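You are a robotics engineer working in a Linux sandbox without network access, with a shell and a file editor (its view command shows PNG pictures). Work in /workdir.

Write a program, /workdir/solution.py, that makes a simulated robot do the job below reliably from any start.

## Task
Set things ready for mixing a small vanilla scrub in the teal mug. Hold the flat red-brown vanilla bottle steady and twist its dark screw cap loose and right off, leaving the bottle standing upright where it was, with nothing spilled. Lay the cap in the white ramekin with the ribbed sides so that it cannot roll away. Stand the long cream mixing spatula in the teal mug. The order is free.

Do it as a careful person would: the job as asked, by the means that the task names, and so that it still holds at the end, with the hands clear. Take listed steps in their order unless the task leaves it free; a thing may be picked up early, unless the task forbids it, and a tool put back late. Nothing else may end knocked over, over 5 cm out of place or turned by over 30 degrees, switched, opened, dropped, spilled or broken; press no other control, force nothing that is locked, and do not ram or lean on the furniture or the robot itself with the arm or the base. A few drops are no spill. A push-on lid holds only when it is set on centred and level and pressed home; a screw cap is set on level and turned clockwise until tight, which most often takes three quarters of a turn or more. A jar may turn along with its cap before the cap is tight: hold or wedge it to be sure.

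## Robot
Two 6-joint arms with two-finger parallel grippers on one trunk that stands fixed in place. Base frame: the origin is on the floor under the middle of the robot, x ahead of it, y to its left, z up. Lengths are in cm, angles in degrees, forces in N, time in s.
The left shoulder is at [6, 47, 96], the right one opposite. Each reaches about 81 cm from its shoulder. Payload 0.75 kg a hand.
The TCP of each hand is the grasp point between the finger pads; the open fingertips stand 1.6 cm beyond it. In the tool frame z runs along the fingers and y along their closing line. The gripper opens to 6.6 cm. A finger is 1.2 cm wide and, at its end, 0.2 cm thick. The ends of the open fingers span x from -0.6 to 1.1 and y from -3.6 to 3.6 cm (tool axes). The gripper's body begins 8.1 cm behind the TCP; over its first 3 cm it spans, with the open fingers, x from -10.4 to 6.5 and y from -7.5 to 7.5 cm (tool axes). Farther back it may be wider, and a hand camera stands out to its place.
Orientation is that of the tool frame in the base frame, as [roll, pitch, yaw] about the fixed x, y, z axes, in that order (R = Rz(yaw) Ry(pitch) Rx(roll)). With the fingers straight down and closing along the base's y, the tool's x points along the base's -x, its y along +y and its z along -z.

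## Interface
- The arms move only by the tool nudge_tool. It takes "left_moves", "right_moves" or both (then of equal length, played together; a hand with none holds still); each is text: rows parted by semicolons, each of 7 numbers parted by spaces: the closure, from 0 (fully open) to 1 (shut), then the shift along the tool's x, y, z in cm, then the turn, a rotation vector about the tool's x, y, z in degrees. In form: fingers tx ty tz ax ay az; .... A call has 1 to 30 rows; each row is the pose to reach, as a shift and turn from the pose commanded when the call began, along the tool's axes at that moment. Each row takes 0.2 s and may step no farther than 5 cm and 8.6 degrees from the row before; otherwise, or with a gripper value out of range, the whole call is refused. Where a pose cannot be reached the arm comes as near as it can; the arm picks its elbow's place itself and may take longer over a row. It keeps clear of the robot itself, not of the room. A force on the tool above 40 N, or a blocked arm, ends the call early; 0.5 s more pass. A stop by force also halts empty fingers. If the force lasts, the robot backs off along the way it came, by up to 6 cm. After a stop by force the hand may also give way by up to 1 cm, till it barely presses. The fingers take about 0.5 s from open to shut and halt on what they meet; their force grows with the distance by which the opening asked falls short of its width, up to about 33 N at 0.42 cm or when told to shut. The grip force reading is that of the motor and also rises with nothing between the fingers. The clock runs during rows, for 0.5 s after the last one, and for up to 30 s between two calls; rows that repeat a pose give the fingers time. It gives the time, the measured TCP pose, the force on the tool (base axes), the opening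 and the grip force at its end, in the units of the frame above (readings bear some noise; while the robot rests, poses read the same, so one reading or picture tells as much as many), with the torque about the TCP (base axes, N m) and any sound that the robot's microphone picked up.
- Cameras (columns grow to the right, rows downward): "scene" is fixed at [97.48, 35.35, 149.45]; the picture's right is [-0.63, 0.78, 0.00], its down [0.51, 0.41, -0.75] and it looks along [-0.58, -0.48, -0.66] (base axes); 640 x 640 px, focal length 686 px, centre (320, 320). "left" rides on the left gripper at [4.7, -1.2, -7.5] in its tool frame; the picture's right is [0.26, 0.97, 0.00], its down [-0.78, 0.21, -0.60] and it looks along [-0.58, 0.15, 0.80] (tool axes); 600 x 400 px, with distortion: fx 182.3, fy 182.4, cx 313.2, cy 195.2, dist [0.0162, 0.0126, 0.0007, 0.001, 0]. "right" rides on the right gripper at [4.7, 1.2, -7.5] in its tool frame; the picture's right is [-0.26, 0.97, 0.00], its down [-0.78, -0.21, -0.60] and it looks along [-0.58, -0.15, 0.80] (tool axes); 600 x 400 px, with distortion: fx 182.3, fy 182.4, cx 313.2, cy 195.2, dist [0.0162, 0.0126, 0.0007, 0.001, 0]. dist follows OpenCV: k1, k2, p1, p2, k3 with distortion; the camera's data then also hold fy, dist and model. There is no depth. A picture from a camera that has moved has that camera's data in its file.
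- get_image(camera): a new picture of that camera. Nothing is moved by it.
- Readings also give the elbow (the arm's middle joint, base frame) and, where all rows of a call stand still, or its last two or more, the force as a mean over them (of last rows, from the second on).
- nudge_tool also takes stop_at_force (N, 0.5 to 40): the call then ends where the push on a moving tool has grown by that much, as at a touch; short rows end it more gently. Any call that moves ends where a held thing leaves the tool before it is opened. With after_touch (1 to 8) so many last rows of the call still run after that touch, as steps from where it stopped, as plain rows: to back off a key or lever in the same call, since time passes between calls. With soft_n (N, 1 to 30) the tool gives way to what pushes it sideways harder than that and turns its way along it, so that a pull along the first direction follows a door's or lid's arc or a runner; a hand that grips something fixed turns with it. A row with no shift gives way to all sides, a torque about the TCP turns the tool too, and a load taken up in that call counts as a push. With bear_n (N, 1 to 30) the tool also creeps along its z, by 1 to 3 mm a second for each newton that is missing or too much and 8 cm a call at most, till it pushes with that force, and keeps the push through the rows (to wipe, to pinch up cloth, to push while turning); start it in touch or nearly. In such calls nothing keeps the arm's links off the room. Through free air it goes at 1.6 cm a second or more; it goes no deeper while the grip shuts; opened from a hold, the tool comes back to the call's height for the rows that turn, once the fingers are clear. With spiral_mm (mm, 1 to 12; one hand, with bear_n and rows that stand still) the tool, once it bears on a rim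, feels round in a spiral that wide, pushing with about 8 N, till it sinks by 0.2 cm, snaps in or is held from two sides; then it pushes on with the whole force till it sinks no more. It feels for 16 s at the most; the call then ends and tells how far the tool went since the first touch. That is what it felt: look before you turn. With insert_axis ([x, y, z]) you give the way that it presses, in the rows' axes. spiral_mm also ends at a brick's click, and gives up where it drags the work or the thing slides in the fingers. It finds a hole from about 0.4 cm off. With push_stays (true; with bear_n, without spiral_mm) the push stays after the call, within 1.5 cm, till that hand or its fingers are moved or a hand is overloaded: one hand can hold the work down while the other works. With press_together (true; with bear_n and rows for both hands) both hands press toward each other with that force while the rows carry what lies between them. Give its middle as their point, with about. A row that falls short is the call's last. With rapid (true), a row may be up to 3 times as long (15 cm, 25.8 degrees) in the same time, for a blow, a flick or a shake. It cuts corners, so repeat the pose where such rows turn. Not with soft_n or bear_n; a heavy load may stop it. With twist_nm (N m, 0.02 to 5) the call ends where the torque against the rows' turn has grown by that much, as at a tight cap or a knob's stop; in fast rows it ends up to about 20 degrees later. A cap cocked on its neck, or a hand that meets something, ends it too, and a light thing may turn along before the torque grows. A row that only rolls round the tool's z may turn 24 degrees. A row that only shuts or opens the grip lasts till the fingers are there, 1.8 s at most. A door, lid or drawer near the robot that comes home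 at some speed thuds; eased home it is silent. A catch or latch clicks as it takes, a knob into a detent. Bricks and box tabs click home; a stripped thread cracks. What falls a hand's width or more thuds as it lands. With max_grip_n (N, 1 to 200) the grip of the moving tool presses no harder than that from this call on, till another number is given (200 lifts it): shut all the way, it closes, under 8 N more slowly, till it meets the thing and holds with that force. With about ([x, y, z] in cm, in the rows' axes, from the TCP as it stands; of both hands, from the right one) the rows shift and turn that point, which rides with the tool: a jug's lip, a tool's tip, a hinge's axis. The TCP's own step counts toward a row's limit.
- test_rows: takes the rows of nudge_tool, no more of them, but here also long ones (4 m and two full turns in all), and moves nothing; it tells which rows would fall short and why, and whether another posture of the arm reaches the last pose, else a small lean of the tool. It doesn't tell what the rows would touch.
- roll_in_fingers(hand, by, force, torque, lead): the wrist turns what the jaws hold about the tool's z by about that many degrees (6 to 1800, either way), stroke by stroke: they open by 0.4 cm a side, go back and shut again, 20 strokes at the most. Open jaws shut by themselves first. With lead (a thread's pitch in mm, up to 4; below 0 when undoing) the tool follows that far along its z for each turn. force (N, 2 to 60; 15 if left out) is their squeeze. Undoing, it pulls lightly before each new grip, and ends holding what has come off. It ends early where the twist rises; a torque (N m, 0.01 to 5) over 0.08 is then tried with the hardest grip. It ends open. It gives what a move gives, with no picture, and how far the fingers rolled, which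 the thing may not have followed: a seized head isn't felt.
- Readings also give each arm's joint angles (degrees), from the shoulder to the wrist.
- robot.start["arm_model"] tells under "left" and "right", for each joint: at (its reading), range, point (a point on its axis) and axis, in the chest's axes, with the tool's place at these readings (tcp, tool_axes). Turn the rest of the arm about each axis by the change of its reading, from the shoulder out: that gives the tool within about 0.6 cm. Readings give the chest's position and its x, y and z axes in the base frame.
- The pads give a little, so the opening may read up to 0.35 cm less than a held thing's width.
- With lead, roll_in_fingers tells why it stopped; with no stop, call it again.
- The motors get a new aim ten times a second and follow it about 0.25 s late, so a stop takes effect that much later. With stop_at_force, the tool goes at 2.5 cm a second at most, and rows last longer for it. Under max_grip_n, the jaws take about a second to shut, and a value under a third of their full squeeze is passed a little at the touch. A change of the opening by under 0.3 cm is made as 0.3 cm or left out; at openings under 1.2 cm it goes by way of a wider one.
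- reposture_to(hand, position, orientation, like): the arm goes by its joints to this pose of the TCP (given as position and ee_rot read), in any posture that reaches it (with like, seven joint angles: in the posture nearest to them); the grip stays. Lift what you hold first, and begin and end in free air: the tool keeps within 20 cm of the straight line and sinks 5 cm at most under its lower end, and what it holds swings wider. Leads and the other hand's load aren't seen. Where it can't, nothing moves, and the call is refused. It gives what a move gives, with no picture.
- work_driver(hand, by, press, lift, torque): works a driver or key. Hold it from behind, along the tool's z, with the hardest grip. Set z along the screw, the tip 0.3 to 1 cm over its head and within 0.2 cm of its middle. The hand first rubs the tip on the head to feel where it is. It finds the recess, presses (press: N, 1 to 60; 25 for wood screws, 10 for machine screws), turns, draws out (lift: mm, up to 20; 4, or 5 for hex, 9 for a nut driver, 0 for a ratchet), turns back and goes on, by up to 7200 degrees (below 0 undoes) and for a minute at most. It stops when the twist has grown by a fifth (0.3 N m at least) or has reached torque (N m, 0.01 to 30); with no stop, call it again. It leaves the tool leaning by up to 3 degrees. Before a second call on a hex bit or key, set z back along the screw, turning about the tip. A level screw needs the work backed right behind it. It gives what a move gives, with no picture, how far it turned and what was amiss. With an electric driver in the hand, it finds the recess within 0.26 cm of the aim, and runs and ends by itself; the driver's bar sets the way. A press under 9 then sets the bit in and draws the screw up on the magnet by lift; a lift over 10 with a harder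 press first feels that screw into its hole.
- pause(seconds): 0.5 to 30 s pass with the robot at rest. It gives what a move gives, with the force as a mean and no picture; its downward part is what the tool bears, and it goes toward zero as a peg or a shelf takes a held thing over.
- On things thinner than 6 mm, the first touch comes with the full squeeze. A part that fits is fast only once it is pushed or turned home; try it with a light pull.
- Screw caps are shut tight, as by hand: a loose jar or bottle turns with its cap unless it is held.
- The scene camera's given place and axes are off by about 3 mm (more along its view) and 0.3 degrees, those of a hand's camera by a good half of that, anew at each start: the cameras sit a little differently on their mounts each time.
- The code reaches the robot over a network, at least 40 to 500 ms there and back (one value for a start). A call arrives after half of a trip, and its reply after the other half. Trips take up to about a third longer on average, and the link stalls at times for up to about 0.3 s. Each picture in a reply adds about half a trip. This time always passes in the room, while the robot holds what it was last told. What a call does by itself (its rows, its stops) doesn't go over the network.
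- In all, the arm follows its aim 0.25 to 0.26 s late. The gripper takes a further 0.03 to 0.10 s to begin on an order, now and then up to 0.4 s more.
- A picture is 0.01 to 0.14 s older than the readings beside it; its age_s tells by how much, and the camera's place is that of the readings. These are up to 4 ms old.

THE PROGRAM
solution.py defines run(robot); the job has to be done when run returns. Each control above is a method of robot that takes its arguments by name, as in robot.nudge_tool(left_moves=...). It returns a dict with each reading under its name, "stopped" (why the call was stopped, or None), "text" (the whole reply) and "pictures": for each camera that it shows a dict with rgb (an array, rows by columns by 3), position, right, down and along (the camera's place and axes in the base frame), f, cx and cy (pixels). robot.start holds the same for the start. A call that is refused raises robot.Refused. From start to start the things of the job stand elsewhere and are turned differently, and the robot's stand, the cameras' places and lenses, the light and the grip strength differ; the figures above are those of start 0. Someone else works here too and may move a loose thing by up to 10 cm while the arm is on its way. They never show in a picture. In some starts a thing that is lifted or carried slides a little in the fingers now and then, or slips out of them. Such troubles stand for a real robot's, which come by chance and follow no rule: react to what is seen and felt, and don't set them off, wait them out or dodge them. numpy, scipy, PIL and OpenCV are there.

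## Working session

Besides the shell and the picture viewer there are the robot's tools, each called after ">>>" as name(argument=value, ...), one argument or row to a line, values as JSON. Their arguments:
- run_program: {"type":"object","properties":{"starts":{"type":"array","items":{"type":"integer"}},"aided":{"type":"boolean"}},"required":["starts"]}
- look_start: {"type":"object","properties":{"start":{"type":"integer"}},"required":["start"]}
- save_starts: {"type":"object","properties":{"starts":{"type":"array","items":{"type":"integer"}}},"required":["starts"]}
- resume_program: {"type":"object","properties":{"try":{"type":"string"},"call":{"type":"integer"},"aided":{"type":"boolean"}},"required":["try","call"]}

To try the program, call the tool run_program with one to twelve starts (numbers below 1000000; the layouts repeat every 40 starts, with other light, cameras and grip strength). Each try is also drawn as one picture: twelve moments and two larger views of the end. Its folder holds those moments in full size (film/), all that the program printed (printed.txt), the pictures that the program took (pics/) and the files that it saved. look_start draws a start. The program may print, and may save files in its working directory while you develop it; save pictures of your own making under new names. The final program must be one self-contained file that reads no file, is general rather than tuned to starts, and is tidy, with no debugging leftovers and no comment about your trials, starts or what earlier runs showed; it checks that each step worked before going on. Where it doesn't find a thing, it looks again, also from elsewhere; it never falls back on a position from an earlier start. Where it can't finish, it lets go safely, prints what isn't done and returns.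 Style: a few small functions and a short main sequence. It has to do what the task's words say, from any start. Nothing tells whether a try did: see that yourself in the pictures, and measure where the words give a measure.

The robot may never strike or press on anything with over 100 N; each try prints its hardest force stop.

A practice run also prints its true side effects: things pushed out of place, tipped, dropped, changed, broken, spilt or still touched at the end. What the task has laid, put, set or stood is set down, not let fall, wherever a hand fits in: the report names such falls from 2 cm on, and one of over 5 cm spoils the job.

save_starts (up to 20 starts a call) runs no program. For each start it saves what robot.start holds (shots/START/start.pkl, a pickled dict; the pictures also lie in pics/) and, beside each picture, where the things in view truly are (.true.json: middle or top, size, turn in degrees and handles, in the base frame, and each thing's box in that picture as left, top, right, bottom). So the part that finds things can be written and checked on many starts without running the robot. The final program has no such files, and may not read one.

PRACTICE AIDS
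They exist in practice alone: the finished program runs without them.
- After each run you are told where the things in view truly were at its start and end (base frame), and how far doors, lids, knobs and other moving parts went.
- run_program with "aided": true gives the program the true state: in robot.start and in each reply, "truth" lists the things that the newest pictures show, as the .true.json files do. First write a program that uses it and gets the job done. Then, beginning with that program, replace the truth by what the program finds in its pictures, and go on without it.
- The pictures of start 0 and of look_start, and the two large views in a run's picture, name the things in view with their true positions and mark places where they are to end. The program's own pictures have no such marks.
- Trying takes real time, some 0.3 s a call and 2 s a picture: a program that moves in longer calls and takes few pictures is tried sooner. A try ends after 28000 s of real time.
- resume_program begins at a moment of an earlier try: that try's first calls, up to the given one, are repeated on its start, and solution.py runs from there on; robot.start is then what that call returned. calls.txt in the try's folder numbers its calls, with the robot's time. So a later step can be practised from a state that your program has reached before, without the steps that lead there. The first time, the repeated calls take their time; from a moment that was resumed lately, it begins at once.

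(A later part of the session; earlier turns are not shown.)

```bash
cd /workdir; cat src/a_geometry* src/c_arm*
```

```text
"""Uncap the vanilla bottle, lay the cap in the ramekin, stand the spatula in the mug.

Lengths are in cm and angles in degrees, in the robot's base frame. The scene camera
finds the things; each hand's camera then tells where that hand truly is among them.
"""
import collections
import contextlib
import copy
import functools
import itertools
import math
from dataclasses import dataclass, replace

import cv2
import numpy as np
from scipy import ndimage
from scipy.linalg import block_diag
from scipy.spatial.distance import cdist
from scipy.spatial.transform import Rotation

TABLE = 76.0
UP = np.array([0.0, 0.0, 1.0])
SIDE = {"left": -1, "right": 1}


class Trouble(Exception):
    """A step did not work out."""


class Stopped(Trouble):
    """A move ended early."""


# ---------------------------------------------------------------- poses and kinematics

def spin(vector):
    """Rotation matrix of a rotation vector."""
    return cv2.Rodrigues(np.radians(vector))[0]


def turn_of(matrix):
    """Rotation vector of a rotation matrix."""
    return Rotation.from_matrix(matrix).as_rotvec(degrees=True)


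def rz(angle):
    c, s = math.cos(math.radians(angle)), math.sin(math.radians(angle))
    return np.array([[c, -s, 0], [s, c, 0], [0, 0, 1]])


def ry(angle):
    c, s = math.cos(math.radians(angle)), math.sin(math.radians(angle))
    return np.array([[c, 0, s], [0, 1, 0], [-s, 0, c]])


def bearing(vector):
    return np.degrees(np.arctan2(vector[1], vector[0]))


def wrap(angle, period=360):
    return (angle + period / 2) % period - period / 2


def aim(heading, tilt=0, roll=0):
    """Tool axes with the fingers tilted from straight down toward a heading."""
    return rz(heading) @ ry(180 - tilt) @ rz(roll)


@dataclass(frozen=True)
class Pose:
    p: np.ndarray
    R: np.ndarray

    def __matmul__(self, other):
        return Pose(self.p + self.R @ other.p, self.R @ other.R)

    def inverse(self):
        return Pose(-self.R.T @ self.p, self.R.T)

    def place(self, points):
        return self.p + np.asarray(points) @ self.R.T

    def moved(self, shift, turn=None):
        """Shifted, and turned about its own origin, along the base's axes."""
        return Pose(self.p + shift, self.R if turn is None else spin(turn) @ self.R)

    def offset_to(self, other):
        return np.r_[other.p - self.p, turn_of(other.R @ self.R.T)]

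    def span_to(self, other):
        """The length of the way to another pose, with 2.5 degrees counted as 1 cm."""
        offset = self.offset_to(other)
        return max(np.linalg.norm(offset[:3]), np.linalg.norm(offset[3:]) / 2.5)

    def back(self, distance):
        """Drawn back along its own z."""
        return self.moved(-distance * self.R[:, 2])

    def toward(self, other, shares):
        """Poses on the straight way to another one."""
        offset = self.offset_to(other)
        return [self.moved(share * offset[:3], share * offset[3:]) for share in shares]


def on_table(x, y, yaw=0, height=0):
    return Pose(np.array([x, y, TABLE + height]), rz(yaw))


UPPER_ARM, FOREARM, HAND, ELBOW_BEND = 30.59, 30.0, 19.97, 11.31
JOINT_LOW = np.array([-174, -103, 20, -174, -104, -174])
JOINT_HIGH = np.array([174, 69.8, 174, 174, 125, 174])


def in_range(q, margin=0):
    return np.all((JOINT_LOW + margin < q) & (q < JOINT_HIGH - margin))


def shoulder(side):
    return np.array([6.0, -47.0 * SIDE[side], 96.0])


def forward(side, q):
    """Tool pose and elbow point at six joint angles."""
    s = SIDE[side]
    waist = rz(s * q[0])
    elbow = shoulder(side) + UPPER_ARM * (waist @ ry(q[1] + ELBOW_BEND))[:, 2]
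    forearm = waist @ ry(q[1] + q[2])
    R = forearm @ rz(s * q[3]) @ ry(q[4]) @ rz(s * q[5])
    return Pose(elbow + FOREARM * forearm[:, 2] + HAND * R[:, 2], R), elbow


def postures(side, pose):
    """The joint angles that reach a tool pose: two sets, or none."""
    s = SIDE[side]
    wrist = pose.p - HAND * pose.R[:, 2] - shoulder(side)
    cosine = (wrist @ wrist - UPPER_ARM ** 2 - FOREARM ** 2) / (2 * UPPER_ARM * FOREARM)
    if abs(cosine) > 1:
        return []
    bend = np.arccos(cosine)
    lean = np.arctan2(np.hypot(*wrist[:2]), wrist[2]) - np.arctan2(
        FOREARM * np.sin(bend), UPPER_ARM + FOREARM * cosine)
    arm = [s * bearing(wrist), np.degrees(lean) - ELBOW_BEND, np.degrees(bend) + ELBOW_BEND]
    W = (rz(bearing(wrist)) @ ry(arm[1] + arm[2])).T @ pose.R
    pitch = np.degrees(np.arccos(np.clip(W[2, 2], -1, 1)))
    return [np.array(arm + [s * bearing(k * W[:2, 2]), k * pitch, s * bearing(k * W[2, :2] * [-1, 1])])
            for k in (1, -1)]


FINGER_BALLS = 18


@functools.lru_cache
def hand_balls(opening):
    """The gripper as balls (x, y, z, radius) in the tool frame, the fingers first."""
    finger = [(0, .3, 1, .6), (0, .4, -.3, .9), (0, .7, -1.8, 1.3), (-1, 1, -3.2, 1.2), (1.3, 1, -3.2, 1.2),
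              (-1.5, 1, -4.8, 1.2), (1.9, 1, -4.6, 1.2), (-1, 1, -6.5, 1.2), (1, 1, -6.5, 1.2)]
    balls = [(x, s * (y + opening / 2), z, r) for s in (-1, 1) for x, y, z, r in finger]
    balls += [(s * (2.3 - .17 * abs(y)), y, -8.5, 1.3) for s in (-1, 0, 1) for y in np.linspace(-6.4, 6.4, 9)]
    balls += [(5.4, y, -8.3, 1.1) for y in (-1.3, 1.3)]
    balls += [(x, y, z, 1.3) for y in (-1.1, 1.1)
              for x, z in [(-9.4, -11), (-9.9, -12), (-7.6, -12), (-8, -13), (-5, -12.8)]]
    return np.array(balls + [(0, 0, z, 3.2) for z in (-12, -15, -18, -20)])


def arm_balls(side, tool, elbow, opening):
    """Gripper, forearm and upper arm as balls in the base frame."""
    hand, steps, wrist = hand_balls(opening), np.arange(1, 9)[:, None] / 8, tool.back(HAND).p
    centres = [tool.place(hand[:, :3]), wrist + steps * (elbow - wrist), elbow + steps * (shoulder(side) - elbow)]
    return np.column_stack([np.concatenate(centres), np.append(hand[:, 3], [3.6] * 16)])


def apart(balls, others):
    """The least gap between two sets of balls."""
    return (cdist(balls[:, :3], others[:, :3]) - balls[:, 3:] - others[:, 3]).min()
# ---------------------------------------------------------------- the arms

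WIDEST = 6.6
LAG_RISING = np.array([-.1, .6, 0, -.1, -.15, -.2])
LAG_FALLING = np.array([.1, 2.1, .5, .1, .2, .2])
MOST_PUSH = 2.5
FIRST_DOUBT = np.array([1, 1, 1, 2.5, 2.5, 2.5, .5, .5, .3, .5, .5, .5])
FRESH_DOUBT = np.array([.03, .03, .03, .1, .1, .1, .12, .12, .12, .35, .35, .35])


class Arm:
    """One arm: its readings, its last command and how far it truly is from its readings.

    That error is six joint offsets and a shift and turn of the tool. Friction keeps each joint
    behind its command by a lag that depends on the way it last moved.
    """

    def __init__(self, robot, side):
        self.robot, self.side = robot, side
        self.error, self.doubt = np.zeros(12), np.diag(FIRST_DOUBT ** 2)
        self.closure, self.load, self.grasp, self.partner = 0.0, None, None, None
        self.read(robot.start)
        self.command = self.q - (LAG_RISING + LAG_FALLING) / 2
        self.mount = forward(side, self.q)[0].inverse() @ View(side, robot.start["pictures"][side]).camera

    def read(self, reply):
        self.q = np.delete(reply[self.side + "_joint angles"], 2)
        self.opening = reply[self.side + "_grip_width"]
        if self.load:
            self.load.pose = self.tool() @ self.grasp.pose.inverse()

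    def heed(self, command, reply):
        self.read(reply)
        self.partner.read(reply)
        self.command = self.q - (LAG_RISING + LAG_FALLING) / 2 if reply["stopped"] else command
        if reply["stopped"]:
            raise Stopped(f"the {self.side} arm was stopped: {reply['stopped']}")

    def tool(self, q=None):
        """The tool's true pose, as far as it is known."""
        pose = forward(self.side, (self.q if q is None else q) + self.error[:6])[0]
        return pose.moved(self.error[6:9], self.error[9:])

    def balls(self, path=None, opening=None):
        """The arm as balls, in its posture or in each of a path's."""
        path = np.atleast_2d(self.q if path is None else path)
        return np.concatenate([arm_balls(self.side, self.tool(q), forward(self.side, q)[1], opening or self.opening)
                               for q in path])

    def postures(self, pose, like=None):
        """Readings at which the tool is truly at a pose, the nearest first."""
        found = [q - self.error[:6] for q in postures(self.side, pose.moved(-self.error[6:9], -self.error[9:]))]
        like = self.q if like is None else like
        return sorted(filter(in_range, found), key=lambda q: abs(q - like).sum())

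    def trace(self, poses, q):
        """Postures that pass smoothly through poses, starting next to q; None if there are none."""
        path = []
        for pose in poses:
            near = self.postures(pose, q)
            if not near or abs(near[0] - q).max() > 35:
                return None
            q = near[0]
            path.append(q)
        return path

    def calibrate(self, view, things, slacks):
        """Learn the arm's error from where its camera sees things."""
        tool = self.tool()
        rates = [tool.offset_to(self.tool(self.q + step)) * 100 for step in np.eye(6) * .01]
        root = np.linalg.cholesky(self.doubt + np.diag(FRESH_DOUBT ** 2))
        sway = np.c_[np.transpose(rates), np.eye(6)] @ root
        change, doubt = align(view, things, slacks, tool, sway, register(view, things, tool, sway))
        self.error, self.doubt = self.error + root @ change, root @ doubt @ root.T

    def send(self, commands):
        origin = forward(self.side, self.command)[0].inverse()
        steps = [origin @ forward(self.side, q)[0] for q in commands]
        rows = [(self.closure, *step.p, *turn_of(step.R)) for step in steps]
        text = ";".join(" ".join(f"{value:.3f}" for value in row) for row in rows)
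        return self.robot.nudge_tool(**{self.side + "_moves": text})

    def follow(self, path):
        """Pass through postures, about one a row, with commands that lead by the joints' lag."""
        lag = np.clip(self.q - self.command, LAG_RISING - MOST_PUSH, LAG_FALLING + MOST_PUSH)
        commands = [self.command]
        for last, q in zip([self.q] + path, path):
            lag = np.clip(lag - 8 * (q - last), np.minimum(lag, LAG_RISING), np.maximum(lag, LAG_FALLING))
            span = forward(self.side, commands[-1])[0].span_to(forward(self.side, q - lag)[0])
            commands.extend(np.linspace(commands[-1], q - lag, int(span / 3.2) + 2)[1:])
        for first in range(1, len(commands), 29):
            rows = commands[first:first + 29]
            self.heed(rows[-1], self.send(rows + rows[-1:]))

    def line_to(self, goal, pace):
        """Postures on a straight line of the tool, about pace cm apart; None if they are out of reach."""
        count = int(self.tool().span_to(goal) / pace) + 1
        return self.trace(self.tool().toward(goal, np.arange(1, count + 1) / count), self.q)

    def glide(self, goal, pace=1.5):
        path = self.line_to(goal, pace)
        if path is None:
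            raise Trouble(f"the {self.side} arm cannot reach where it should go")
        self.follow(path)

    def settle(self, goal, pace=1.5, within=.15):
        """Glide to a pose in free air and take up what the joints fall short."""
        for _ in range(4):
            offset = self.tool().offset_to(goal)
            if np.linalg.norm(offset[:3]) < within and np.linalg.norm(offset[3:]) < 6 * within:
                return
            self.glide(goal, pace)
        note('unsettled', self.side, self.tool().offset_to(goal), self.q - self.command)
        if self.tool().span_to(goal) > within + .6:
            raise Trouble(f"something is in the way of the {self.side} hand")

    def swing(self, way):
        """Pass through postures on straight lines of the joints, then pin the robot's command to the last one."""
        lines = [np.linspace(a, b, int(abs(b - a).max() / 6) + 2)[1:] for a, b in zip([self.q] + way, way)]
        self.follow(list(np.concatenate(lines)))
        pose = forward(self.side, self.command)[0]
        with contextlib.suppress(self.robot.Refused):
            self.heed(self.command, self.robot.reposture_to(
                hand=self.side, position=pose.p.tolist(), like=np.insert(self.command, 2, 0).tolist(),
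                orientation=Rotation.from_matrix(pose.R).as_euler("xyz", degrees=True).tolist()))
        note('swing', self.side, self.q - way[-1])

    def grip(self, opening):
        self.closure = float(np.clip(1 - opening / WIDEST, 0, 1))
        self.heed(self.command, self.send([self.command]))
```

```bash
cd /workdir; cat src/b_vision*
```

```text
# ---------------------------------------------------------------- shapes and pictures

def drum(radius, *heights, long=0.0, wide=0.0):
    """Corner points of a cylinder, or of a box with rounded upright edges."""
    a = np.radians(np.arange(7.5, 360, 15))
    rim = np.c_[radius * np.cos(a) + long * np.sign(np.cos(a)), radius * np.sin(a) + wide * np.sign(np.sin(a))]
    return np.concatenate([np.c_[rim, np.full(len(a), z)] for z in heights])


def plate(outline, thickness):
    """Corner points of a flat part, from (x, half width) pairs."""
    return np.array([(x, s * w, z) for x, w in outline for s in (-1, 1) for z in (0, thickness)])


CAP_SEAT, BARE_NECK = 9.0, 1.9


@dataclass(frozen=True)
class Shape:
    """A bulk to keep clear of, and convex parts with mouths that a colour cue sets off in pictures.

    The bulk is a rounded box: half length and half width of its core, radius, height, and if it is hollow.
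    Where the shape truly is, edges back about the usual share of its outline.
    """
    bulk: tuple
    cue: str = ""
    parts: tuple = ()
    mouths: tuple = ()
    usual: float = .9


BODY = np.r_[drum(.8, .05, 6.8, long=1.5, wide=.4), drum(.95, 7.9)]
SPATULA = (plate([(-8.68, .5), (-8.45, .71), (2.9, .43)], .35),
           plate([(2.9, .5), (4.6, 1.03), (8.3, 1.03), (8.73, .7)], .2))
SHAPES = {
    "capped": Shape((1.2, 0, 1.25, 10.5, False), "dark", (BODY, drum(.95, 7.9, 9), drum(1.17, 9.05, 10.42))),
    "bottle": Shape((1.2, 0, 1.25, 10.2, False), "dark", (BODY, drum(.95, 7.9, 10.2))),
    "cap": Shape((0, 0, 1.2, 1.5, False), "dark", (drum(1.17, .05, 1.42),)),
    "mug": Shape((0, 0, 3.9, 9.5, True), "teal", (np.r_[drum(3.83, .55, 9.6), drum(3.45, .05)],),
                 (drum(3.75, 9.5),), .55),
    "handle": Shape((1.4, 0, .7, 8.7, False), "teal", (plate([(-1.8, .5), (1.9, .5)], 8.6),)),
    "ramekin": Shape((0, 0, 4.45, 4.6, True), "light", (), (drum(4.07, 4.5),)),
    "spatula": Shape((7.8, 0, 1, .5, False), "cream", SPATULA),
    "end": Shape((), "cream", (plate([(-8.68, .5), (-8.45, .71), (-4, .6)], .35),)),
    "jar": Shape((0, 0, 3.7, 5.9, False), "either", (drum(3.1, .1, 4.5),), (drum(3.65, 5.8),)),
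    "vial": Shape((0, 0, 1.6, 8.3, False), "dark", (drum(1.5, .1, 5.2), drum(1.05, 6.5, 8.25))),
    "table": Shape((200, 200, 0, 40, False)),
    "stand": Shape((30, 60, 0, 7.3, False)),
}
FINGER = np.array([(x, y, z) for x, z, *sides in [
    (-.6, 1.7, 0, .3), (.7, 1.7, 0, .3), (2.8, -4.2, .3, 2.3), (2.4, -5.2, .3, 4), (2.5, -8, .4, 4.2),
    (-2.7, -8, .5, 4.2), (-2.7, -4, .4, 2.3)] for y in sides])


def colour_cues(rgb, white):
    """Pictures in which a step of 1 is a clear edge of the thing that the cue stands for."""
    r, g, b = np.moveaxis(cv2.GaussianBlur(rgb, (0, 0), .7) / white, 2, 0)
    light = (r + g + b) / 3
    return {"dark": -np.minimum(g, .9) / .12,
            "teal": np.maximum(g - r, .01) / .04,
            "light": np.log(np.maximum(light, .3)) / .05,
            "either": np.log(np.maximum(g, .1)) / .02,
            "cream": np.clip((g - b - 1.5 * np.maximum(r - g, 0)) / light.clip(.6), 0, .2) / .025}


class View:
    """A picture, the pose of its camera and the pixels that the robot hides."""

    def __init__(self, name, picture):
        self.name = name
        axes = np.array([picture[k] for k in ("right", "down", "along")]).T
        self.camera = Pose(np.array(picture["position"], float), Rotation.from_matrix(axes).as_matrix())
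        self.focal = np.array([picture["f"], picture.get("fy", picture["f"])])
        self.centre = np.array([picture["cx"], picture["cy"]]) - .5
        self.lens = picture.get("dist", np.zeros(5))
        self.rgb = np.asarray(picture["rgb"], np.float32)
        self.hidden = np.zeros(self.rgb.shape[:2], np.uint8)
        self.white = self.table_colour()
        self.cues = colour_cues(self.rgb, self.white)
        self.edge_cache = {}

    def project(self, points, camera=None):
        camera = camera or self.camera
        local = (points - camera.p) @ camera.R
        x, y = np.moveaxis(np.clip(local[..., :2] / np.maximum(local[..., 2:], .05), -2.2, 2.2), -1, 0)
        k1, k2, p1, p2, _ = self.lens
        rr = x * x + y * y
        gain = 1 + k1 * rr + k2 * rr * rr
        bent = [x * gain + 2 * p1 * x * y + p2 * (rr + 2 * x * x), y * gain + p1 * (rr + 2 * y * y) + 2 * p2 * x * y]
        return np.stack(bent, -1) * self.focal + self.centre

    def pick(self, image, pixels, outside=0):
        """Values of an image at the nearest pixels."""
        u, v = np.moveaxis(np.rint(pixels).astype(int), -1, 0)
        height, width = image.shape[:2]
        inside = (u >= 0) & (u < width) & (v >= 0) & (v < height)
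        return np.where(inside, image[v.clip(0, height - 1), u.clip(0, width - 1)], outside)

    def table_colour(self):
        x, y = np.mgrid[25:80:1., -45:45:1.]
        pixels = self.project(np.stack([x, y, np.full_like(x, TABLE)], -1).reshape(-1, 3))
        colours = np.stack([self.pick(self.rgb[..., k], pixels, -1) for k in range(3)], -1)
        colours = colours[colours[:, 0] >= 0]
        if len(colours) < 50:
            colours = self.rgb[::8, ::8].reshape(-1, 3)
        return np.median(colours[colours.sum(1) >= np.percentile(colours.sum(1), 70)], 0).clip(40)

    def in_front(self, points):
        local = (points - self.camera.p) @ self.camera.R
        return 2.2 * local[:, 2] > np.hypot(local[:, 0], local[:, 1])

    def shadow(self, *bodies):
        """The pixels that convex bodies cover. They are given by their corners and may reach behind the camera."""
        mask = np.zeros_like(self.hidden)
        for corners in bodies:
            front = self.in_front(corners)
            if not front.all():
                steps, inner = np.linspace(0, 1, 12)[:, None, None, None], corners[front, None]
                corners = (inner + steps * (corners[~front] - inner)).reshape(-1, 3)
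                corners = corners[self.in_front(corners)]
            if len(corners):
                cv2.fillConvexPoly(mask, cv2.convexHull(np.rint(self.project(corners)).astype(np.int32)), 1)
        return mask

    def hide_balls(self, balls):
        depth = (balls[:, :3] - self.camera.p) @ self.camera.R[:, 2]
        for centre, size, z in zip(self.project(balls[:, :3]), balls[:, 3] + .6, depth):
            if z > size:
                cv2.circle(self.hidden, tuple(map(int, centre)), int(self.focal[0] * size / z), 1, -1)

    def without(self, things):
        """The same view with some things hidden."""
        view, shapes = copy.copy(self), [SHAPES[thing.shape] for thing in things]
        corners = [np.concatenate([*shape.parts, *shape.mouths]) for shape in shapes]
        bodies = [thing.pose.place(np.r_[points, points * [1, 1, 0]]) for thing, points in zip(things, corners)]
        view.hidden, view.edge_cache = cv2.dilate(self.shadow(*bodies), np.ones((9, 9))) | self.hidden, {}
        return view

    def hide_fingers(self, tool, opening):
        self.hidden |= self.shadow(*(tool.place((FINGER + [0, opening / 2, 0]) * [1, s, 1]) for s in (-1, 1)))

    def edges(self, cue, reach):
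        """For eight outward directions: how clear an edge of a cue lies within reach of each pixel."""
        if (cue, reach) not in self.edge_cache:
            gx, gy = (cv2.Sobel(self.cues[cue], cv2.CV_32F, *d, scale=1 / 8) for d in ((1, 0), (0, 1)))
            disc = cv2.getStructuringElement(cv2.MORPH_ELLIPSE, (2 * reach + 1,) * 2)
            maps = []
            for a in np.radians(np.arange(0, 360, 45)):
                along, across = -gx * np.cos(a) - gy * np.sin(a), gx * np.sin(a) - gy * np.cos(a)
                along = abs(along) if cue == "either" else along
                clear = np.clip(along - .7 * abs(across), 0, 1) * (self.hidden == 0)
                maps.append(cv2.blur(cv2.dilate(clear.astype(np.float32), disc), (reach, reach)))
            self.edge_cache[cue, reach] = maps
        return self.edge_cache[cue, reach]


@dataclass(eq=False)
class Thing:
    shape: str
    pose: Pose


def outline(view, thing, count=70):
    """Points along a thing's outline in a view (in the thing's frame) and their outward normals."""
    shape, loops = SHAPES[thing.shape], []
    for corners in (*shape.parts, *shape.mouths):
        pixels = view.project(thing.pose.place(corners)).astype(np.float32)
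        ring = cv2.convexHull(pixels, returnPoints=False)[:, 0]
        loops.append((corners[np.r_[ring, ring[0]]], pixels[np.r_[ring, ring[0]]]))
    spacing = np.clip(sum(cv2.arcLength(pixels, False) for _, pixels in loops) / count, .1, 12)
    points, normals = [], []
    for n, (corners, pixels) in enumerate(loops):
        steps = np.diff(pixels, axis=0)
        run = np.r_[0, np.cumsum(np.linalg.norm(steps, axis=1) + 1e-6)]
        at = np.arange(spacing / 2, run[-1], spacing)
        side = np.searchsorted(run, at) - 1
        spots = np.stack([np.interp(at, run, corners[:, k]) for k in range(3)], 1)
        outward = steps[side][:, ::-1] * [1, -1] / np.diff(run)[side, None]
        if n < len(shape.parts):
            free = [all(cv2.pointPolygonTest(other, tuple(beyond), False) < 0 for _, other in loops)
                    for beyond in view.project(thing.pose.place(spots)) + 1.5 * outward]
            spots, outward = spots[free], outward[free]
        points.append(spots)
        normals.append(outward if n < len(shape.parts) else -outward)
    return np.concatenate(points), np.concatenate(normals)


def edge_score(view, thing, pixels, normals, reach):
    """How well edges back an outline, for each of many placings of it in the picture."""
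    maps = view.edges(SHAPES[thing.shape].cue, reach)
    bins = np.rint(bearing(normals.T) / 45).astype(int) % 8
    return sum(view.pick(maps[b], pixels[..., bins == b, :]).sum(-1) for b in range(8)) / max(len(bins), 1)


def edge_offsets(view, thing, pixels, normals, reach):
    """Distance along each normal to the best edge, and how clear that edge is (0 to 1)."""
    steps = np.arange(-reach - 2, reach + 3)
    line = (pixels[:, None] + steps[:, None] * normals[:, None]).astype(np.float32)
    values = cv2.remap(view.cues[SHAPES[thing.shape].cue], line, None, cv2.INTER_LINEAR, None, cv2.BORDER_REPLICATE)
    fall = (values[:, :-2] - values[:, 2:]) / 2
    peak = (fall[:, 1:-1] >= fall[:, :-2]) & (fall[:, 1:-1] >= fall[:, 2:])
    merit = peak * fall[:, 1:-1].clip(0, 1.5) * np.exp(-.5 * (steps[2:-2] / reach) ** 2)
    best, rows = merit.argmax(1), np.arange(len(pixels))
    before, top, after = (fall[rows, best + k] for k in range(3))
    offset = best - reach + np.clip(.5 * (after - before) / (2 * top - before - after + 1e-6), -.5, .5)
    return offset, np.clip(1.5 * top - .25, 0, 1) * (merit.max(1) > 0)


def outline_in_sight(view, thing):
    """The points, normals and pixels of the part of an outline that the robot does not hide."""
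    points, normals = outline(view, thing)
    pixels = view.project(thing.pose.place(points))
    seen = (view.pick(view.hidden, pixels + 3 * normals, 1) + view.pick(view.hidden, pixels - 2 * normals, 1)) == 0
    return points[seen], normals[seen], pixels[seen]


def backing(view, thing):
    """The share of a thing's outline that is in sight, and how well edges back that (about 1 if it is there)."""
    points, normals, pixels = outline_in_sight(view, thing)
    if len(points) < 5:
        return 0.0, 0.0
    offset, clear = edge_offsets(view, thing, pixels, normals, 3)
    backed = np.mean(clear * np.exp(-.5 * (offset / 1.3) ** 2))
    return len(points) / len(outline(view, thing)[0]), backed / SHAPES[thing.shape].usual


def missing(view, thing):
    """Tell if enough of a thing's outline is in sight, and yet most of that has no edge near it."""
    points, normals, pixels = outline_in_sight(view, thing)
    reach = int(np.clip(.3 * view.focal[0] / np.linalg.norm(thing.pose.p - view.camera.p), 3, 7))
    note('missing?', view.name, thing.shape, len(points), '%.2f' % edge_score(view, thing, pixels, normals, reach))
    return len(points) > 12 and edge_score(view, thing, pixels, normals, reach) < .53 * SHAPES[thing.shape].usual


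def align(view, things, slacks, tool=None, sway=np.zeros((6, 0)), guess=(), reaches=(8, 6, 4, 3, 2, 2)):
    """Shift things, and the tool that bears the camera, till outlines and edges agree.

    A slack is how far a thing may be off (x, y, z, and the turns about them); the columns of sway
    are the ways in which the tool may be off. Gives how much of each way it is, and the doubt left.
    """
    start = [tool or view.camera] + [thing.pose for thing in things]
    mount, ways = start[0].inverse() @ view.camera, sway.shape[1]
    spread = block_diag(sway, *map(np.diag, slacks))
    state = np.r_[guess, np.zeros(spread.shape[1] - len(guess))]
    for reach in (*reaches, None):
        poses = [pose.moved(x[:3], x[3:]) for pose, x in zip(start, (spread @ state).reshape(-1, 6))]
        view.camera = poses[0] @ mount
        for thing, pose in zip(things, poses[1:]):
            thing.pose = pose
        if reach is None:
            return state[:ways], np.linalg.inv(firmness)[:ways, :ways]
        firmness, pull = np.eye(len(state)), -state
        for n, thing in enumerate(things, 1):
            points, normals, pixels = outline_in_sight(view, thing)
            if not len(points):
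                continue
            offset, clear = edge_offsets(view, thing, pixels, normals, reach)
            rates = np.zeros((len(points), len(spread)))
            for k, step in enumerate(np.eye(6) * .01):
                moved = view.project(thing.pose.moved(step[:3], step[3:]).place(points))
                rates[:, 6 * n + k] = ((moved - pixels) * normals).sum(1) * 100
                if ways:
                    moved = view.project(thing.pose.place(points), poses[0].moved(step[:3], step[3:]) @ mount)
                    rates[:, k] = ((moved - pixels) * normals).sum(1) * 100
            rates = rates @ spread
            weight = clear / (1 + (2.5 * offset / reach) ** 2) / 1.5 ** 2
            firmness += rates.T @ (weight[:, None] * rates)
            pull = pull + rates.T @ (weight * offset)
        state = state + np.linalg.solve(firmness, pull)


def register(view, things, tool, sway):
    """A first guess for align: of many ways in which the tool may be off, the one that edges back best."""
    guesses = np.random.default_rng(0).normal(size=(4000, sway.shape[1])) * np.linspace(0, 2, 4000)[:, None] ** .3
    offsets = guesses @ sway.T
    turns, scores = Rotation.from_rotvec(offsets[:, 3:], degrees=True).as_matrix(), -.012 * (guesses ** 2).sum(1)
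    for thing in things:
        points, normals = outline(view, thing, 30)
        as_seen = (thing.pose.place(points) - tool.p - offsets[:, None, :3]) @ turns + tool.p
        scores += edge_score(view, thing, view.project(as_seen), normals, 5)
    return guesses[scores.argmax()]


STANDING = np.array([2, 2, 0, 0, 0, 20])
YAWS = {"capped": range(0, 180, 30), "bottle": range(0, 180, 30), "spatula": range(0, 360, 6)}


def search(view, shape, centres, tries=6):
    """The likeliest poses of a shape that stands on the table round some places."""
    block = np.mgrid[-7:8:1., -7:8:1., 0:1].reshape(3, -1).T
    guesses = []
    for (x, y), yaw in itertools.product(centres, YAWS.get(shape, [0])):
        thing = Thing(shape, on_table(x, y, yaw))
        reach = int(np.clip(.6 * view.focal[0] / np.linalg.norm(thing.pose.p - view.camera.p), 3, 8)) // 2 * 2 + 1
        points, normals = outline(view, thing, 40)
        scores = edge_score(view, thing, view.project(thing.pose.place(points) + block[:, None]), normals, reach)
        guesses.append((scores.max(), Thing(shape, thing.pose.moved(block[scores.argmax()]))))
    found = []
    for _, thing in sorted(guesses, key=lambda guess: -guess[0]):
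        alike = sum(np.linalg.norm(thing.pose.p - other.pose.p) < 3 for other in found)
        if len(found) < tries and alike < (3 if shape in YAWS else 1):
            align(view, [thing], [STANDING])
            found.append(thing)
    return found


def support(views, thing):
    """How well all views together back a thing: about 1 if it is there and in sight."""
    seen, backed = np.array([backing(view, thing) for view in views]).T
    return seen @ backed / max(seen.sum(), .6)


def locate(views, shape, centres):
    """The thing of a shape that the views back best, or None if they back none well."""
    thing = max((thing for view in views for thing in search(view, shape, centres)), key=lambda t: support(views, t))
    return thing if support(views, thing) > .6 else None


WORK_AREA = list(itertools.product(range(28, 80, 15), range(-45, 46, 15)))
```

```bash
cd /workdir; cat src/d_map* src/e_bench*
```

```text
# ---------------------------------------------------------------- the table and what else stands on it

GRID = np.moveaxis(np.mgrid[20:80:1., -55:50:1., TABLE:TABLE + 1][..., 0], 0, -1)


def gaps(things, points, filled=False, leeway=0):
    """Distance from each of some points to the nearest bulk of some things, plus each thing's leeway."""
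    long, wide, radius, height, hollow = np.array([SHAPES[thing.shape].bulk for thing in things]).T[..., None]
    places, axes = np.array([thing.pose.p for thing in things]), np.array([thing.pose.R for thing in things])
    x, y, z = np.moveaxis((np.reshape(points, (-1, 3)) - places[:, None]) @ axes, -1, 0)
    across = np.hypot(np.maximum(abs(x) - long, 0), np.maximum(abs(y) - wide, 0)) - radius
    across = across if filled else np.where(hollow, abs(across + .2) - .2, across)
    above = abs(z - height / 2) - height / 2
    distance = np.hypot(np.maximum(across, 0), np.maximum(above, 0)) + np.minimum(np.maximum(across, above), 0)
    return (distance + np.reshape(leeway, (-1, 1))).min(0).reshape(np.shape(points)[:-1])


def bulk_balls(shape, pose):
    """A thing's bulk as balls."""
    long, _, radius, height, _ = SHAPES[shape].bulk
    rise = max(height / 2 - radius, 0)
    xs, zs = (np.linspace(-half, half, int(half + 1.5)) for half in (long, rise))
    centres = pose.place([(x, 0, z + height / 2) for x in xs for z in zs])
    return np.c_[centres, np.full(len(centres), radius)]


def table_votes(views, things):
    """For each cell of the grid, how many cameras see it on the smooth, pale surface round the things."""
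    near = GRID[gaps(things, GRID) < 6]
    bare = {}
    for view in views:
        colour = cv2.GaussianBlur(view.rgb, (0, 0), 1.2) / view.white
        light = colour.mean(2).clip(.05)
        plain = (light > .45) & (np.ptp(colour, axis=2) < .12 * light) & (np.hypot(*np.gradient(np.log(light))) < .015)
        patches, _ = ndimage.label(ndimage.binary_opening(plain & (view.hidden == 0), iterations=3))
        sizes = np.bincount(view.pick(patches, view.project(near)))[1:]
        table = np.isin(patches, 1 + np.flatnonzero(sizes > .08 * len(near)))
        bare[view.name] = bare.get(view.name, False) | (view.pick(table, view.project(GRID)) > 0)
    return sum(bare.values())


def depth_inside(cells):
    """For each cell of the grid, how far it lies inside the convex hull of some cells."""
    hull = np.zeros(cells.shape, np.uint8)
    cv2.fillConvexPoly(hull, cv2.convexHull(np.argwhere(cells)[:, ::-1]), 1)
    return ndimage.distance_transform_edt(hull)


def likeness(views, shape, cells):
    """For some cells of the grid, how well all views back a round shape that stands there."""
    backed, seen = np.zeros((2, *cells.shape))
    for view, (i, j) in itertools.product(views, np.unique(np.argwhere(cells) // 5 * 5, axis=0)):
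        block = np.s_[i:i + 5, j:j + 5]
        thing = Thing(shape, on_table(*GRID[i + 2, j + 2, :2]))
        if view.pick(view.rgb[..., 0], view.project(thing.pose.p + 3 * UP), -1) >= 0:
            points, normals = outline(view, thing, 40)
            pixels = view.project(points + GRID[block][..., None, :])
            backed[block] += edge_score(view, thing, pixels, normals, 3)
            seen[block] += (view.pick(view.hidden, pixels, 1) == 0).mean(-1)
    return cells * backed / (seen + .5)


def find_clutter(views, things, cells):
    """The small bottles and jars that stand about."""
    found = []
    for shape, least in (("vial", .45), ("jar", .72)):
        scores = likeness([view.without(things + found) for view in views], shape, cells)
        for i, j in sorted(np.argwhere(scores > least), key=lambda cell: -scores[tuple(cell)]):
            if gaps(things + found, GRID[i, j], True) > SHAPES[shape].bulk[2]:
                block = np.s_[max(i - 1, 0):i + 2, max(j - 1, 0):j + 2]
                found.append(Thing(shape, on_table(*np.average(GRID[block], (0, 1), np.exp(12 * scores[block]))[:2])))
    return found


def handle_of(mug, views):
    """The mug's handle: on the side where the views show teal beside the mug."""
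    bow = np.array([(5.5, 0, 2.6), (6.9, 0, 4), (7.2, 0, 5.5), (6.9, 0, 7), (5.5, 0, 8)])
    yaws = np.arange(0, 360, 5)
    bows, scores = mug.pose.p + np.array([bow @ rz(yaw).T for yaw in yaws]), 0
    for view in views:
        teal = (view.cues["teal"].clip(0, 1.5) - .6) * (view.without([mug]).hidden == 0)
        scores = scores + view.pick(teal, view.project(bows)).sum(1)
    turn = rz(yaws[scores.argmax()])
    return Thing("handle", Pose(mug.pose.p + 5.7 * turn[:, 0], turn))


# ---------------------------------------------------------------- things in the fingers and in their vessels

def cream_cover(view, parts, poses):
    """For each pose of some parts: how many pixels of their shadow are cream, less those that clearly are not."""
    cream = cv2.dilate((view.cues["cream"] / 2 - .6).clip(0, 1), np.ones((4, 4)))
    smooth = cv2.GaussianBlur(view.rgb, (0, 0), 1)
    unclear = ((smooth / view.white).max(2) < .3) | (smooth.min(2) > 245)
    worth = (cream - (1 - cream) * np.where(unclear, .1, .7)).astype(np.float32)
    return np.array([worth[view.shadow(*map(pose.place, parts)) > 0].sum() for pose in poses])


def hanging(views, spatula, tool):
    """The new pose of the held spatula, if it has clearly swung about the fingertips or slid through them."""
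    pinch = spatula.pose.inverse().place(tool.back(-1.4).p)[0] * np.eye(3)[0]
    changes = np.array([(0, 0), *itertools.product(range(-90, 91, 6), (-3, -1.5, 0, 1.5, 3, 4.5))])
    poses = [spatula.pose @ Pose(pinch + ry(swing) @ ([slide, 0, 0] - pinch), ry(swing)) for swing, slide in changes]
    tips = np.array([pose.place([8.7, 0, 0]) for pose in poses])
    covers = [cream_cover(view, SPATULA, poses) for view in views]
    scores = sum(cover / (max(cover.max(), 0) + 1000) for cover in covers) - abs(changes) @ [.001, .03]
    best = np.where(tool.inverse().place(tips)[:, 2] > -8, scores, -9).argmax()
    note('hanging', changes[best], '%.2f' % (scores[best] - scores[0]), *[np.array([c[k] for c in covers]).round() for k in (0, best)])
    return poses[best] if scores[best] > scores[0] + .3 and np.linalg.norm(tips[best] - tips[0]) > 2 else None


def spatula_in(views, mug):
    """The spatula, if some view shows its handle standing out of the mug."""
    views, found = [view.without([mug]) for view in views], []
    for heading, lean in itertools.product(range(0, 360, 8), (15, 22, 30, 38)):
        axes = rz(heading) @ ry(90 + lean)
        end = Thing("end", Pose(mug.pose.p + rz(heading) @ [3.4, 0, 9.6] - (8.5 / axes[2, 0] + 8.7) * axes[:, 0], axes))
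        for view in views:
            points, normals = outline(view, end, 30)
            pixels = view.project(end.pose.place(points))
            if len(pixels) and np.ptp(pixels, axis=0).max() > 25:
                found.append((edge_score(view, end, pixels, normals, 3), end.pose))
    score, pose = max(found, key=lambda option: option[0], default=(0, None))
    note('spatula_in', score)
    return Thing("spatula", pose) if score > .65 else None


def cap_in(views, ramekin):
    """The cap, if some view shows a patch of its size in the ramekin that is darker and redder than all round it."""
    for view in views:
        inside = view.shadow(ramekin.pose.place(drum(3.7, 4.4)))
        scale = view.focal[0] / np.linalg.norm(ramekin.pose.p - view.camera.p)
        small, large = (cv2.getStructuringElement(cv2.MORPH_ELLIPSE, (int(size * scale) + 1,) * 2) for size in (1, 3.6))
        red, green, _ = np.moveaxis(np.log(cv2.blur(view.rgb, (3, 3)) / view.white + .04), 2, 0)
        likeness = cv2.morphologyEx(green, cv2.MORPH_BLACKHAT, large) + 5 * (red - green)
        note('cap_in', view.name, cv2.erode(likeness * (inside > view.hidden), small).max())
        if cv2.erode(likeness * (inside > view.hidden), small).max() > 1.1:
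            return Thing("cap", ramekin.pose.moved(.8 * UP))
    return None
# ---------------------------------------------------------------- what is known of the work place

TABLE_TOP = Thing("table", on_table(0, 0, 0, -40))
STAND = Thing("stand", on_table(-12, 0))
REST = np.array([32.0, -8, 98, 0, 90, 0])
VESSELS = {"spatula": "mug", "cap": "ramekin"}
SETTLED = np.array([.1, .1, 0, 0, 0, 1])


class Bench:
    """The two arms, the things of the job and all that is in their way."""

    def __init__(self, robot):
        self.robot = robot
        self.arms = {side: Arm(robot, side) for side in SIDE}
        self.arms["left"].partner, self.arms["right"].partner = self.arms["right"], self.arms["left"]
        self.shapes = {"mug": "mug", "bottle": "capped", "ramekin": "ramekin", "spatula": "spatula"}
        self.things, self.stowed, self.clutter, self.tried = {}, {}, [], set()
        self.handle = self.depth = self.home = self.last_grasp = None
        self.unscrewed, self.setbacks = 0, collections.Counter()

    def cap_is_off(self):
        self.shapes.update(bottle="bottle", cap="cap")
        self.things["bottle"].shape = "bottle"

    def free_arms(self):
        return [arm for arm in self.arms.values() if not arm.load]

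    def carrying(self, thing):
        return next((arm for arm in self.arms.values() if arm.load is thing), None)

    def standing(self):
        """The things of the job that are on the table."""
        return [thing for name, thing in self.things.items() if name not in self.stowed and not self.carrying(thing)]

    def obstacles(self):
        things = (*self.standing(), *self.stowed.values(), *self.clutter, self.handle, STAND, TABLE_TOP)
        return [thing for thing in things if thing]

    def round_about(self, thing):
        return [other for other in self.obstacles() if other not in (thing, TABLE_TOP)]

    def picture(self, camera):
        view = View(camera, self.robot.get_image(camera=camera)["pictures"][camera])
        for arm in self.arms.values():
            if arm.side == camera:
                view.camera = arm.tool() @ forward(arm.side, arm.q)[0].inverse() @ view.camera
                view.hide_fingers(arm.tool(), arm.opening)
            else:
                view.hide_balls(arm.balls())
        return view

    def uncovered(self, view, thing):
        """A view with all that may stand in front of a thing, or be taken for it, hidden."""
        others = [*self.things.values(), *self.clutter]
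        far = np.linalg.norm(thing.pose.p - view.camera.p)
        return view.without([other for other in others if other is not thing and (
            thing.shape == "spatula" or np.linalg.norm(other.pose.p - view.camera.p) < far)])

    def look(self, arm, target=None):
        """Find the hand among the things by its camera; a target has to be seen where it is thought to be."""
        view, things = self.picture(arm.side), self.standing()
        before = arm.error, arm.doubt, [thing.pose for thing in things]
        slacks = [SETTLED * (3 if thing is target else 1) for thing in things]
        arm.calibrate(view.without(self.stowed.values()), things, slacks)
        view.camera = arm.tool() @ arm.mount
        note('look', arm.side, arm.error, target and target.pose.p)
        if target and missing(self.uncovered(view, target), target):
            arm.error, arm.doubt, poses = before
            for thing, pose in zip(things, poses):
                thing.pose = pose
            raise Trouble(f"the {target.shape} is no longer where it was")
        return view

    def check(self):
        """Make sure by the scene camera that no standing thing has been moved."""
        view = self.picture("scene")
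        for thing in self.standing():
            clear, twin = self.uncovered(view, thing), replace(thing)
            align(clear, [twin], [STANDING])
            seen, backed = backing(clear, twin)
            note('check', thing.shape, '%.2f %.2f' % (seen, backed), twin.pose.p - thing.pose.p)
            if seen > .4 and (backed < .5 or np.linalg.norm(twin.pose.p - thing.pose.p) > 1.2):
                raise Trouble(f"the {thing.shape} is no longer where it was")

    def find(self, views):
        """Look for the things whose place is not known: in their vessels first, then on the table."""
        for name, shape in self.shapes.items():
            if name not in self.things and not self.find_stowed(views, name):
                known = list(self.things.values()) + (self.clutter if name == "cap" else [])
                if thing := locate([view.without(known) for view in views], shape, WORK_AREA):
                    self.things[name] = thing

    def find_stowed(self, views, name):
        vessel = self.things.get(VESSELS.get(name))
        thing = name in self.tried and vessel and (spatula_in if name == "spatula" else cap_in)(views, vessel)
        if thing:
            self.things[name] = self.stowed[name] = thing
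        return thing

    def survey(self, spread):
        """Find the things, the clutter and the table's edge with the scene camera and the free hands' cameras."""
        self.rest()
        self.things, self.stowed = {name: t for name, t in self.things.items() if self.carrying(t)}, {}
        views = [self.picture("scene")]
        self.find(views)
        middle = np.mean([thing.pose.p for thing in self.standing()] or [on_table(50, 0).p], 0)
        for arm in self.free_arms():
            for shift in np.array([(-4, 0, 0), (4, 9, 0), (4, -9, 0)]):
                self.travel(arm, vantage(arm, middle + spread * shift))
                views.append(self.look(arm))
            views.append(self.picture("scene"))
            self.travel(arm, REST)
        self.find(views)
        if lost := [name for name in self.shapes if name not in self.things]:
            raise Trouble(f"cannot find the {' or the '.join(lost)}")
        self.handle, things = handle_of(self.things["mug"], views), self.standing()
        if len(self.free_arms()) == 2:
            votes = table_votes(views, things)
            self.depth = depth_inside(votes >= 2)
            self.clutter = find_clutter(views, things + [self.handle], depth_inside(votes >= 1) > 2)

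    def rooms(self, arm, path, opening=None, load=None, leeway=(), gone=None):
        """The least gap round an arm in each posture of a path.

        A load is (shape, pose in the tool). It and the fingers have a leeway toward some things.
        A thing that is gone does not count.
        """
        balls = arm.balls(path, opening).reshape(len(path), -1, 4)
        hand, body = balls[:, :FINGER_BALLS], balls[:, FINGER_BALLS:]
        if load:
            hand = np.concatenate([hand, [bulk_balls(load[0], arm.tool(q) @ load[1]) for q in path]], 1)
        things, partner = [thing for thing in self.obstacles() if thing is not gone], arm.partner.balls()
        leeway = [dict(leeway).get(thing, 0) for thing in things]
        return np.min([(gaps(things, body[..., :3]) - body[..., 3]).min(1),
                       (gaps(things, hand[..., :3], leeway=leeway) - hand[..., 3]).min(1),
                       [apart(own, partner) for own in balls]], 0)

    def travel(self, arm, goal):
        """Swing an arm to a posture by the clearest of some ways."""
        load = arm.load and (arm.load.shape, arm.grasp.pose.inverse())
        least = min(*self.rooms(arm, [arm.q], load=load), 0) - .3
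        rises = itertools.product([np.array([0, rise, 0, 0, 0, 0]) for rise in (0, 10, 20, 35)], repeat=2)
        ways = [[arm.q - first, goal - second, goal] for first, second in rises]
        best = np.inf, None
        for way in ways + [[first, REST, second, goal] for first, second, _ in ways]:
            legs = [(a, b) for a, b in zip([arm.q] + way, way) if abs(b - a).max() > .5]
            path = [q for a, b in legs for q in np.linspace(a, b, int(abs(b - a) @ [.4, .4, .3, .1, .15, .1]) + 2)]
            cost = .1 * len(path) + len(legs)
            if path and cost < best[0]:
                room = self.rooms(arm, path, load=load)
                cost += 10 * np.exp(-room).sum() if room.min() > least else np.inf
            if cost < best[0]:
                best = cost, legs
        if best[1] is None:
            raise Trouble(f"the {arm.side} arm has no clear way")
        arm.swing([q for _, q in best[1]])

    def rest(self):
        for arm in self.arms.values():
            if abs(arm.q - REST).max() > 3:
                self.travel(arm, REST)


def vantage(arm, point):
    """A posture high over the table in which the hand points at a place."""
    away = (point - shoulder(arm.side)) * [1, 1, 0]
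    for short in range(4, 60, 2):
        where = point - short * away / np.linalg.norm(away) + 30 * UP
        found = arm.postures(Pose(where, aim(bearing(away), np.degrees(np.arctan2(short, 30)))), REST)
        if found and found[0][2] > 40:
            return found[0]
    raise Trouble("no posture to look from")
```

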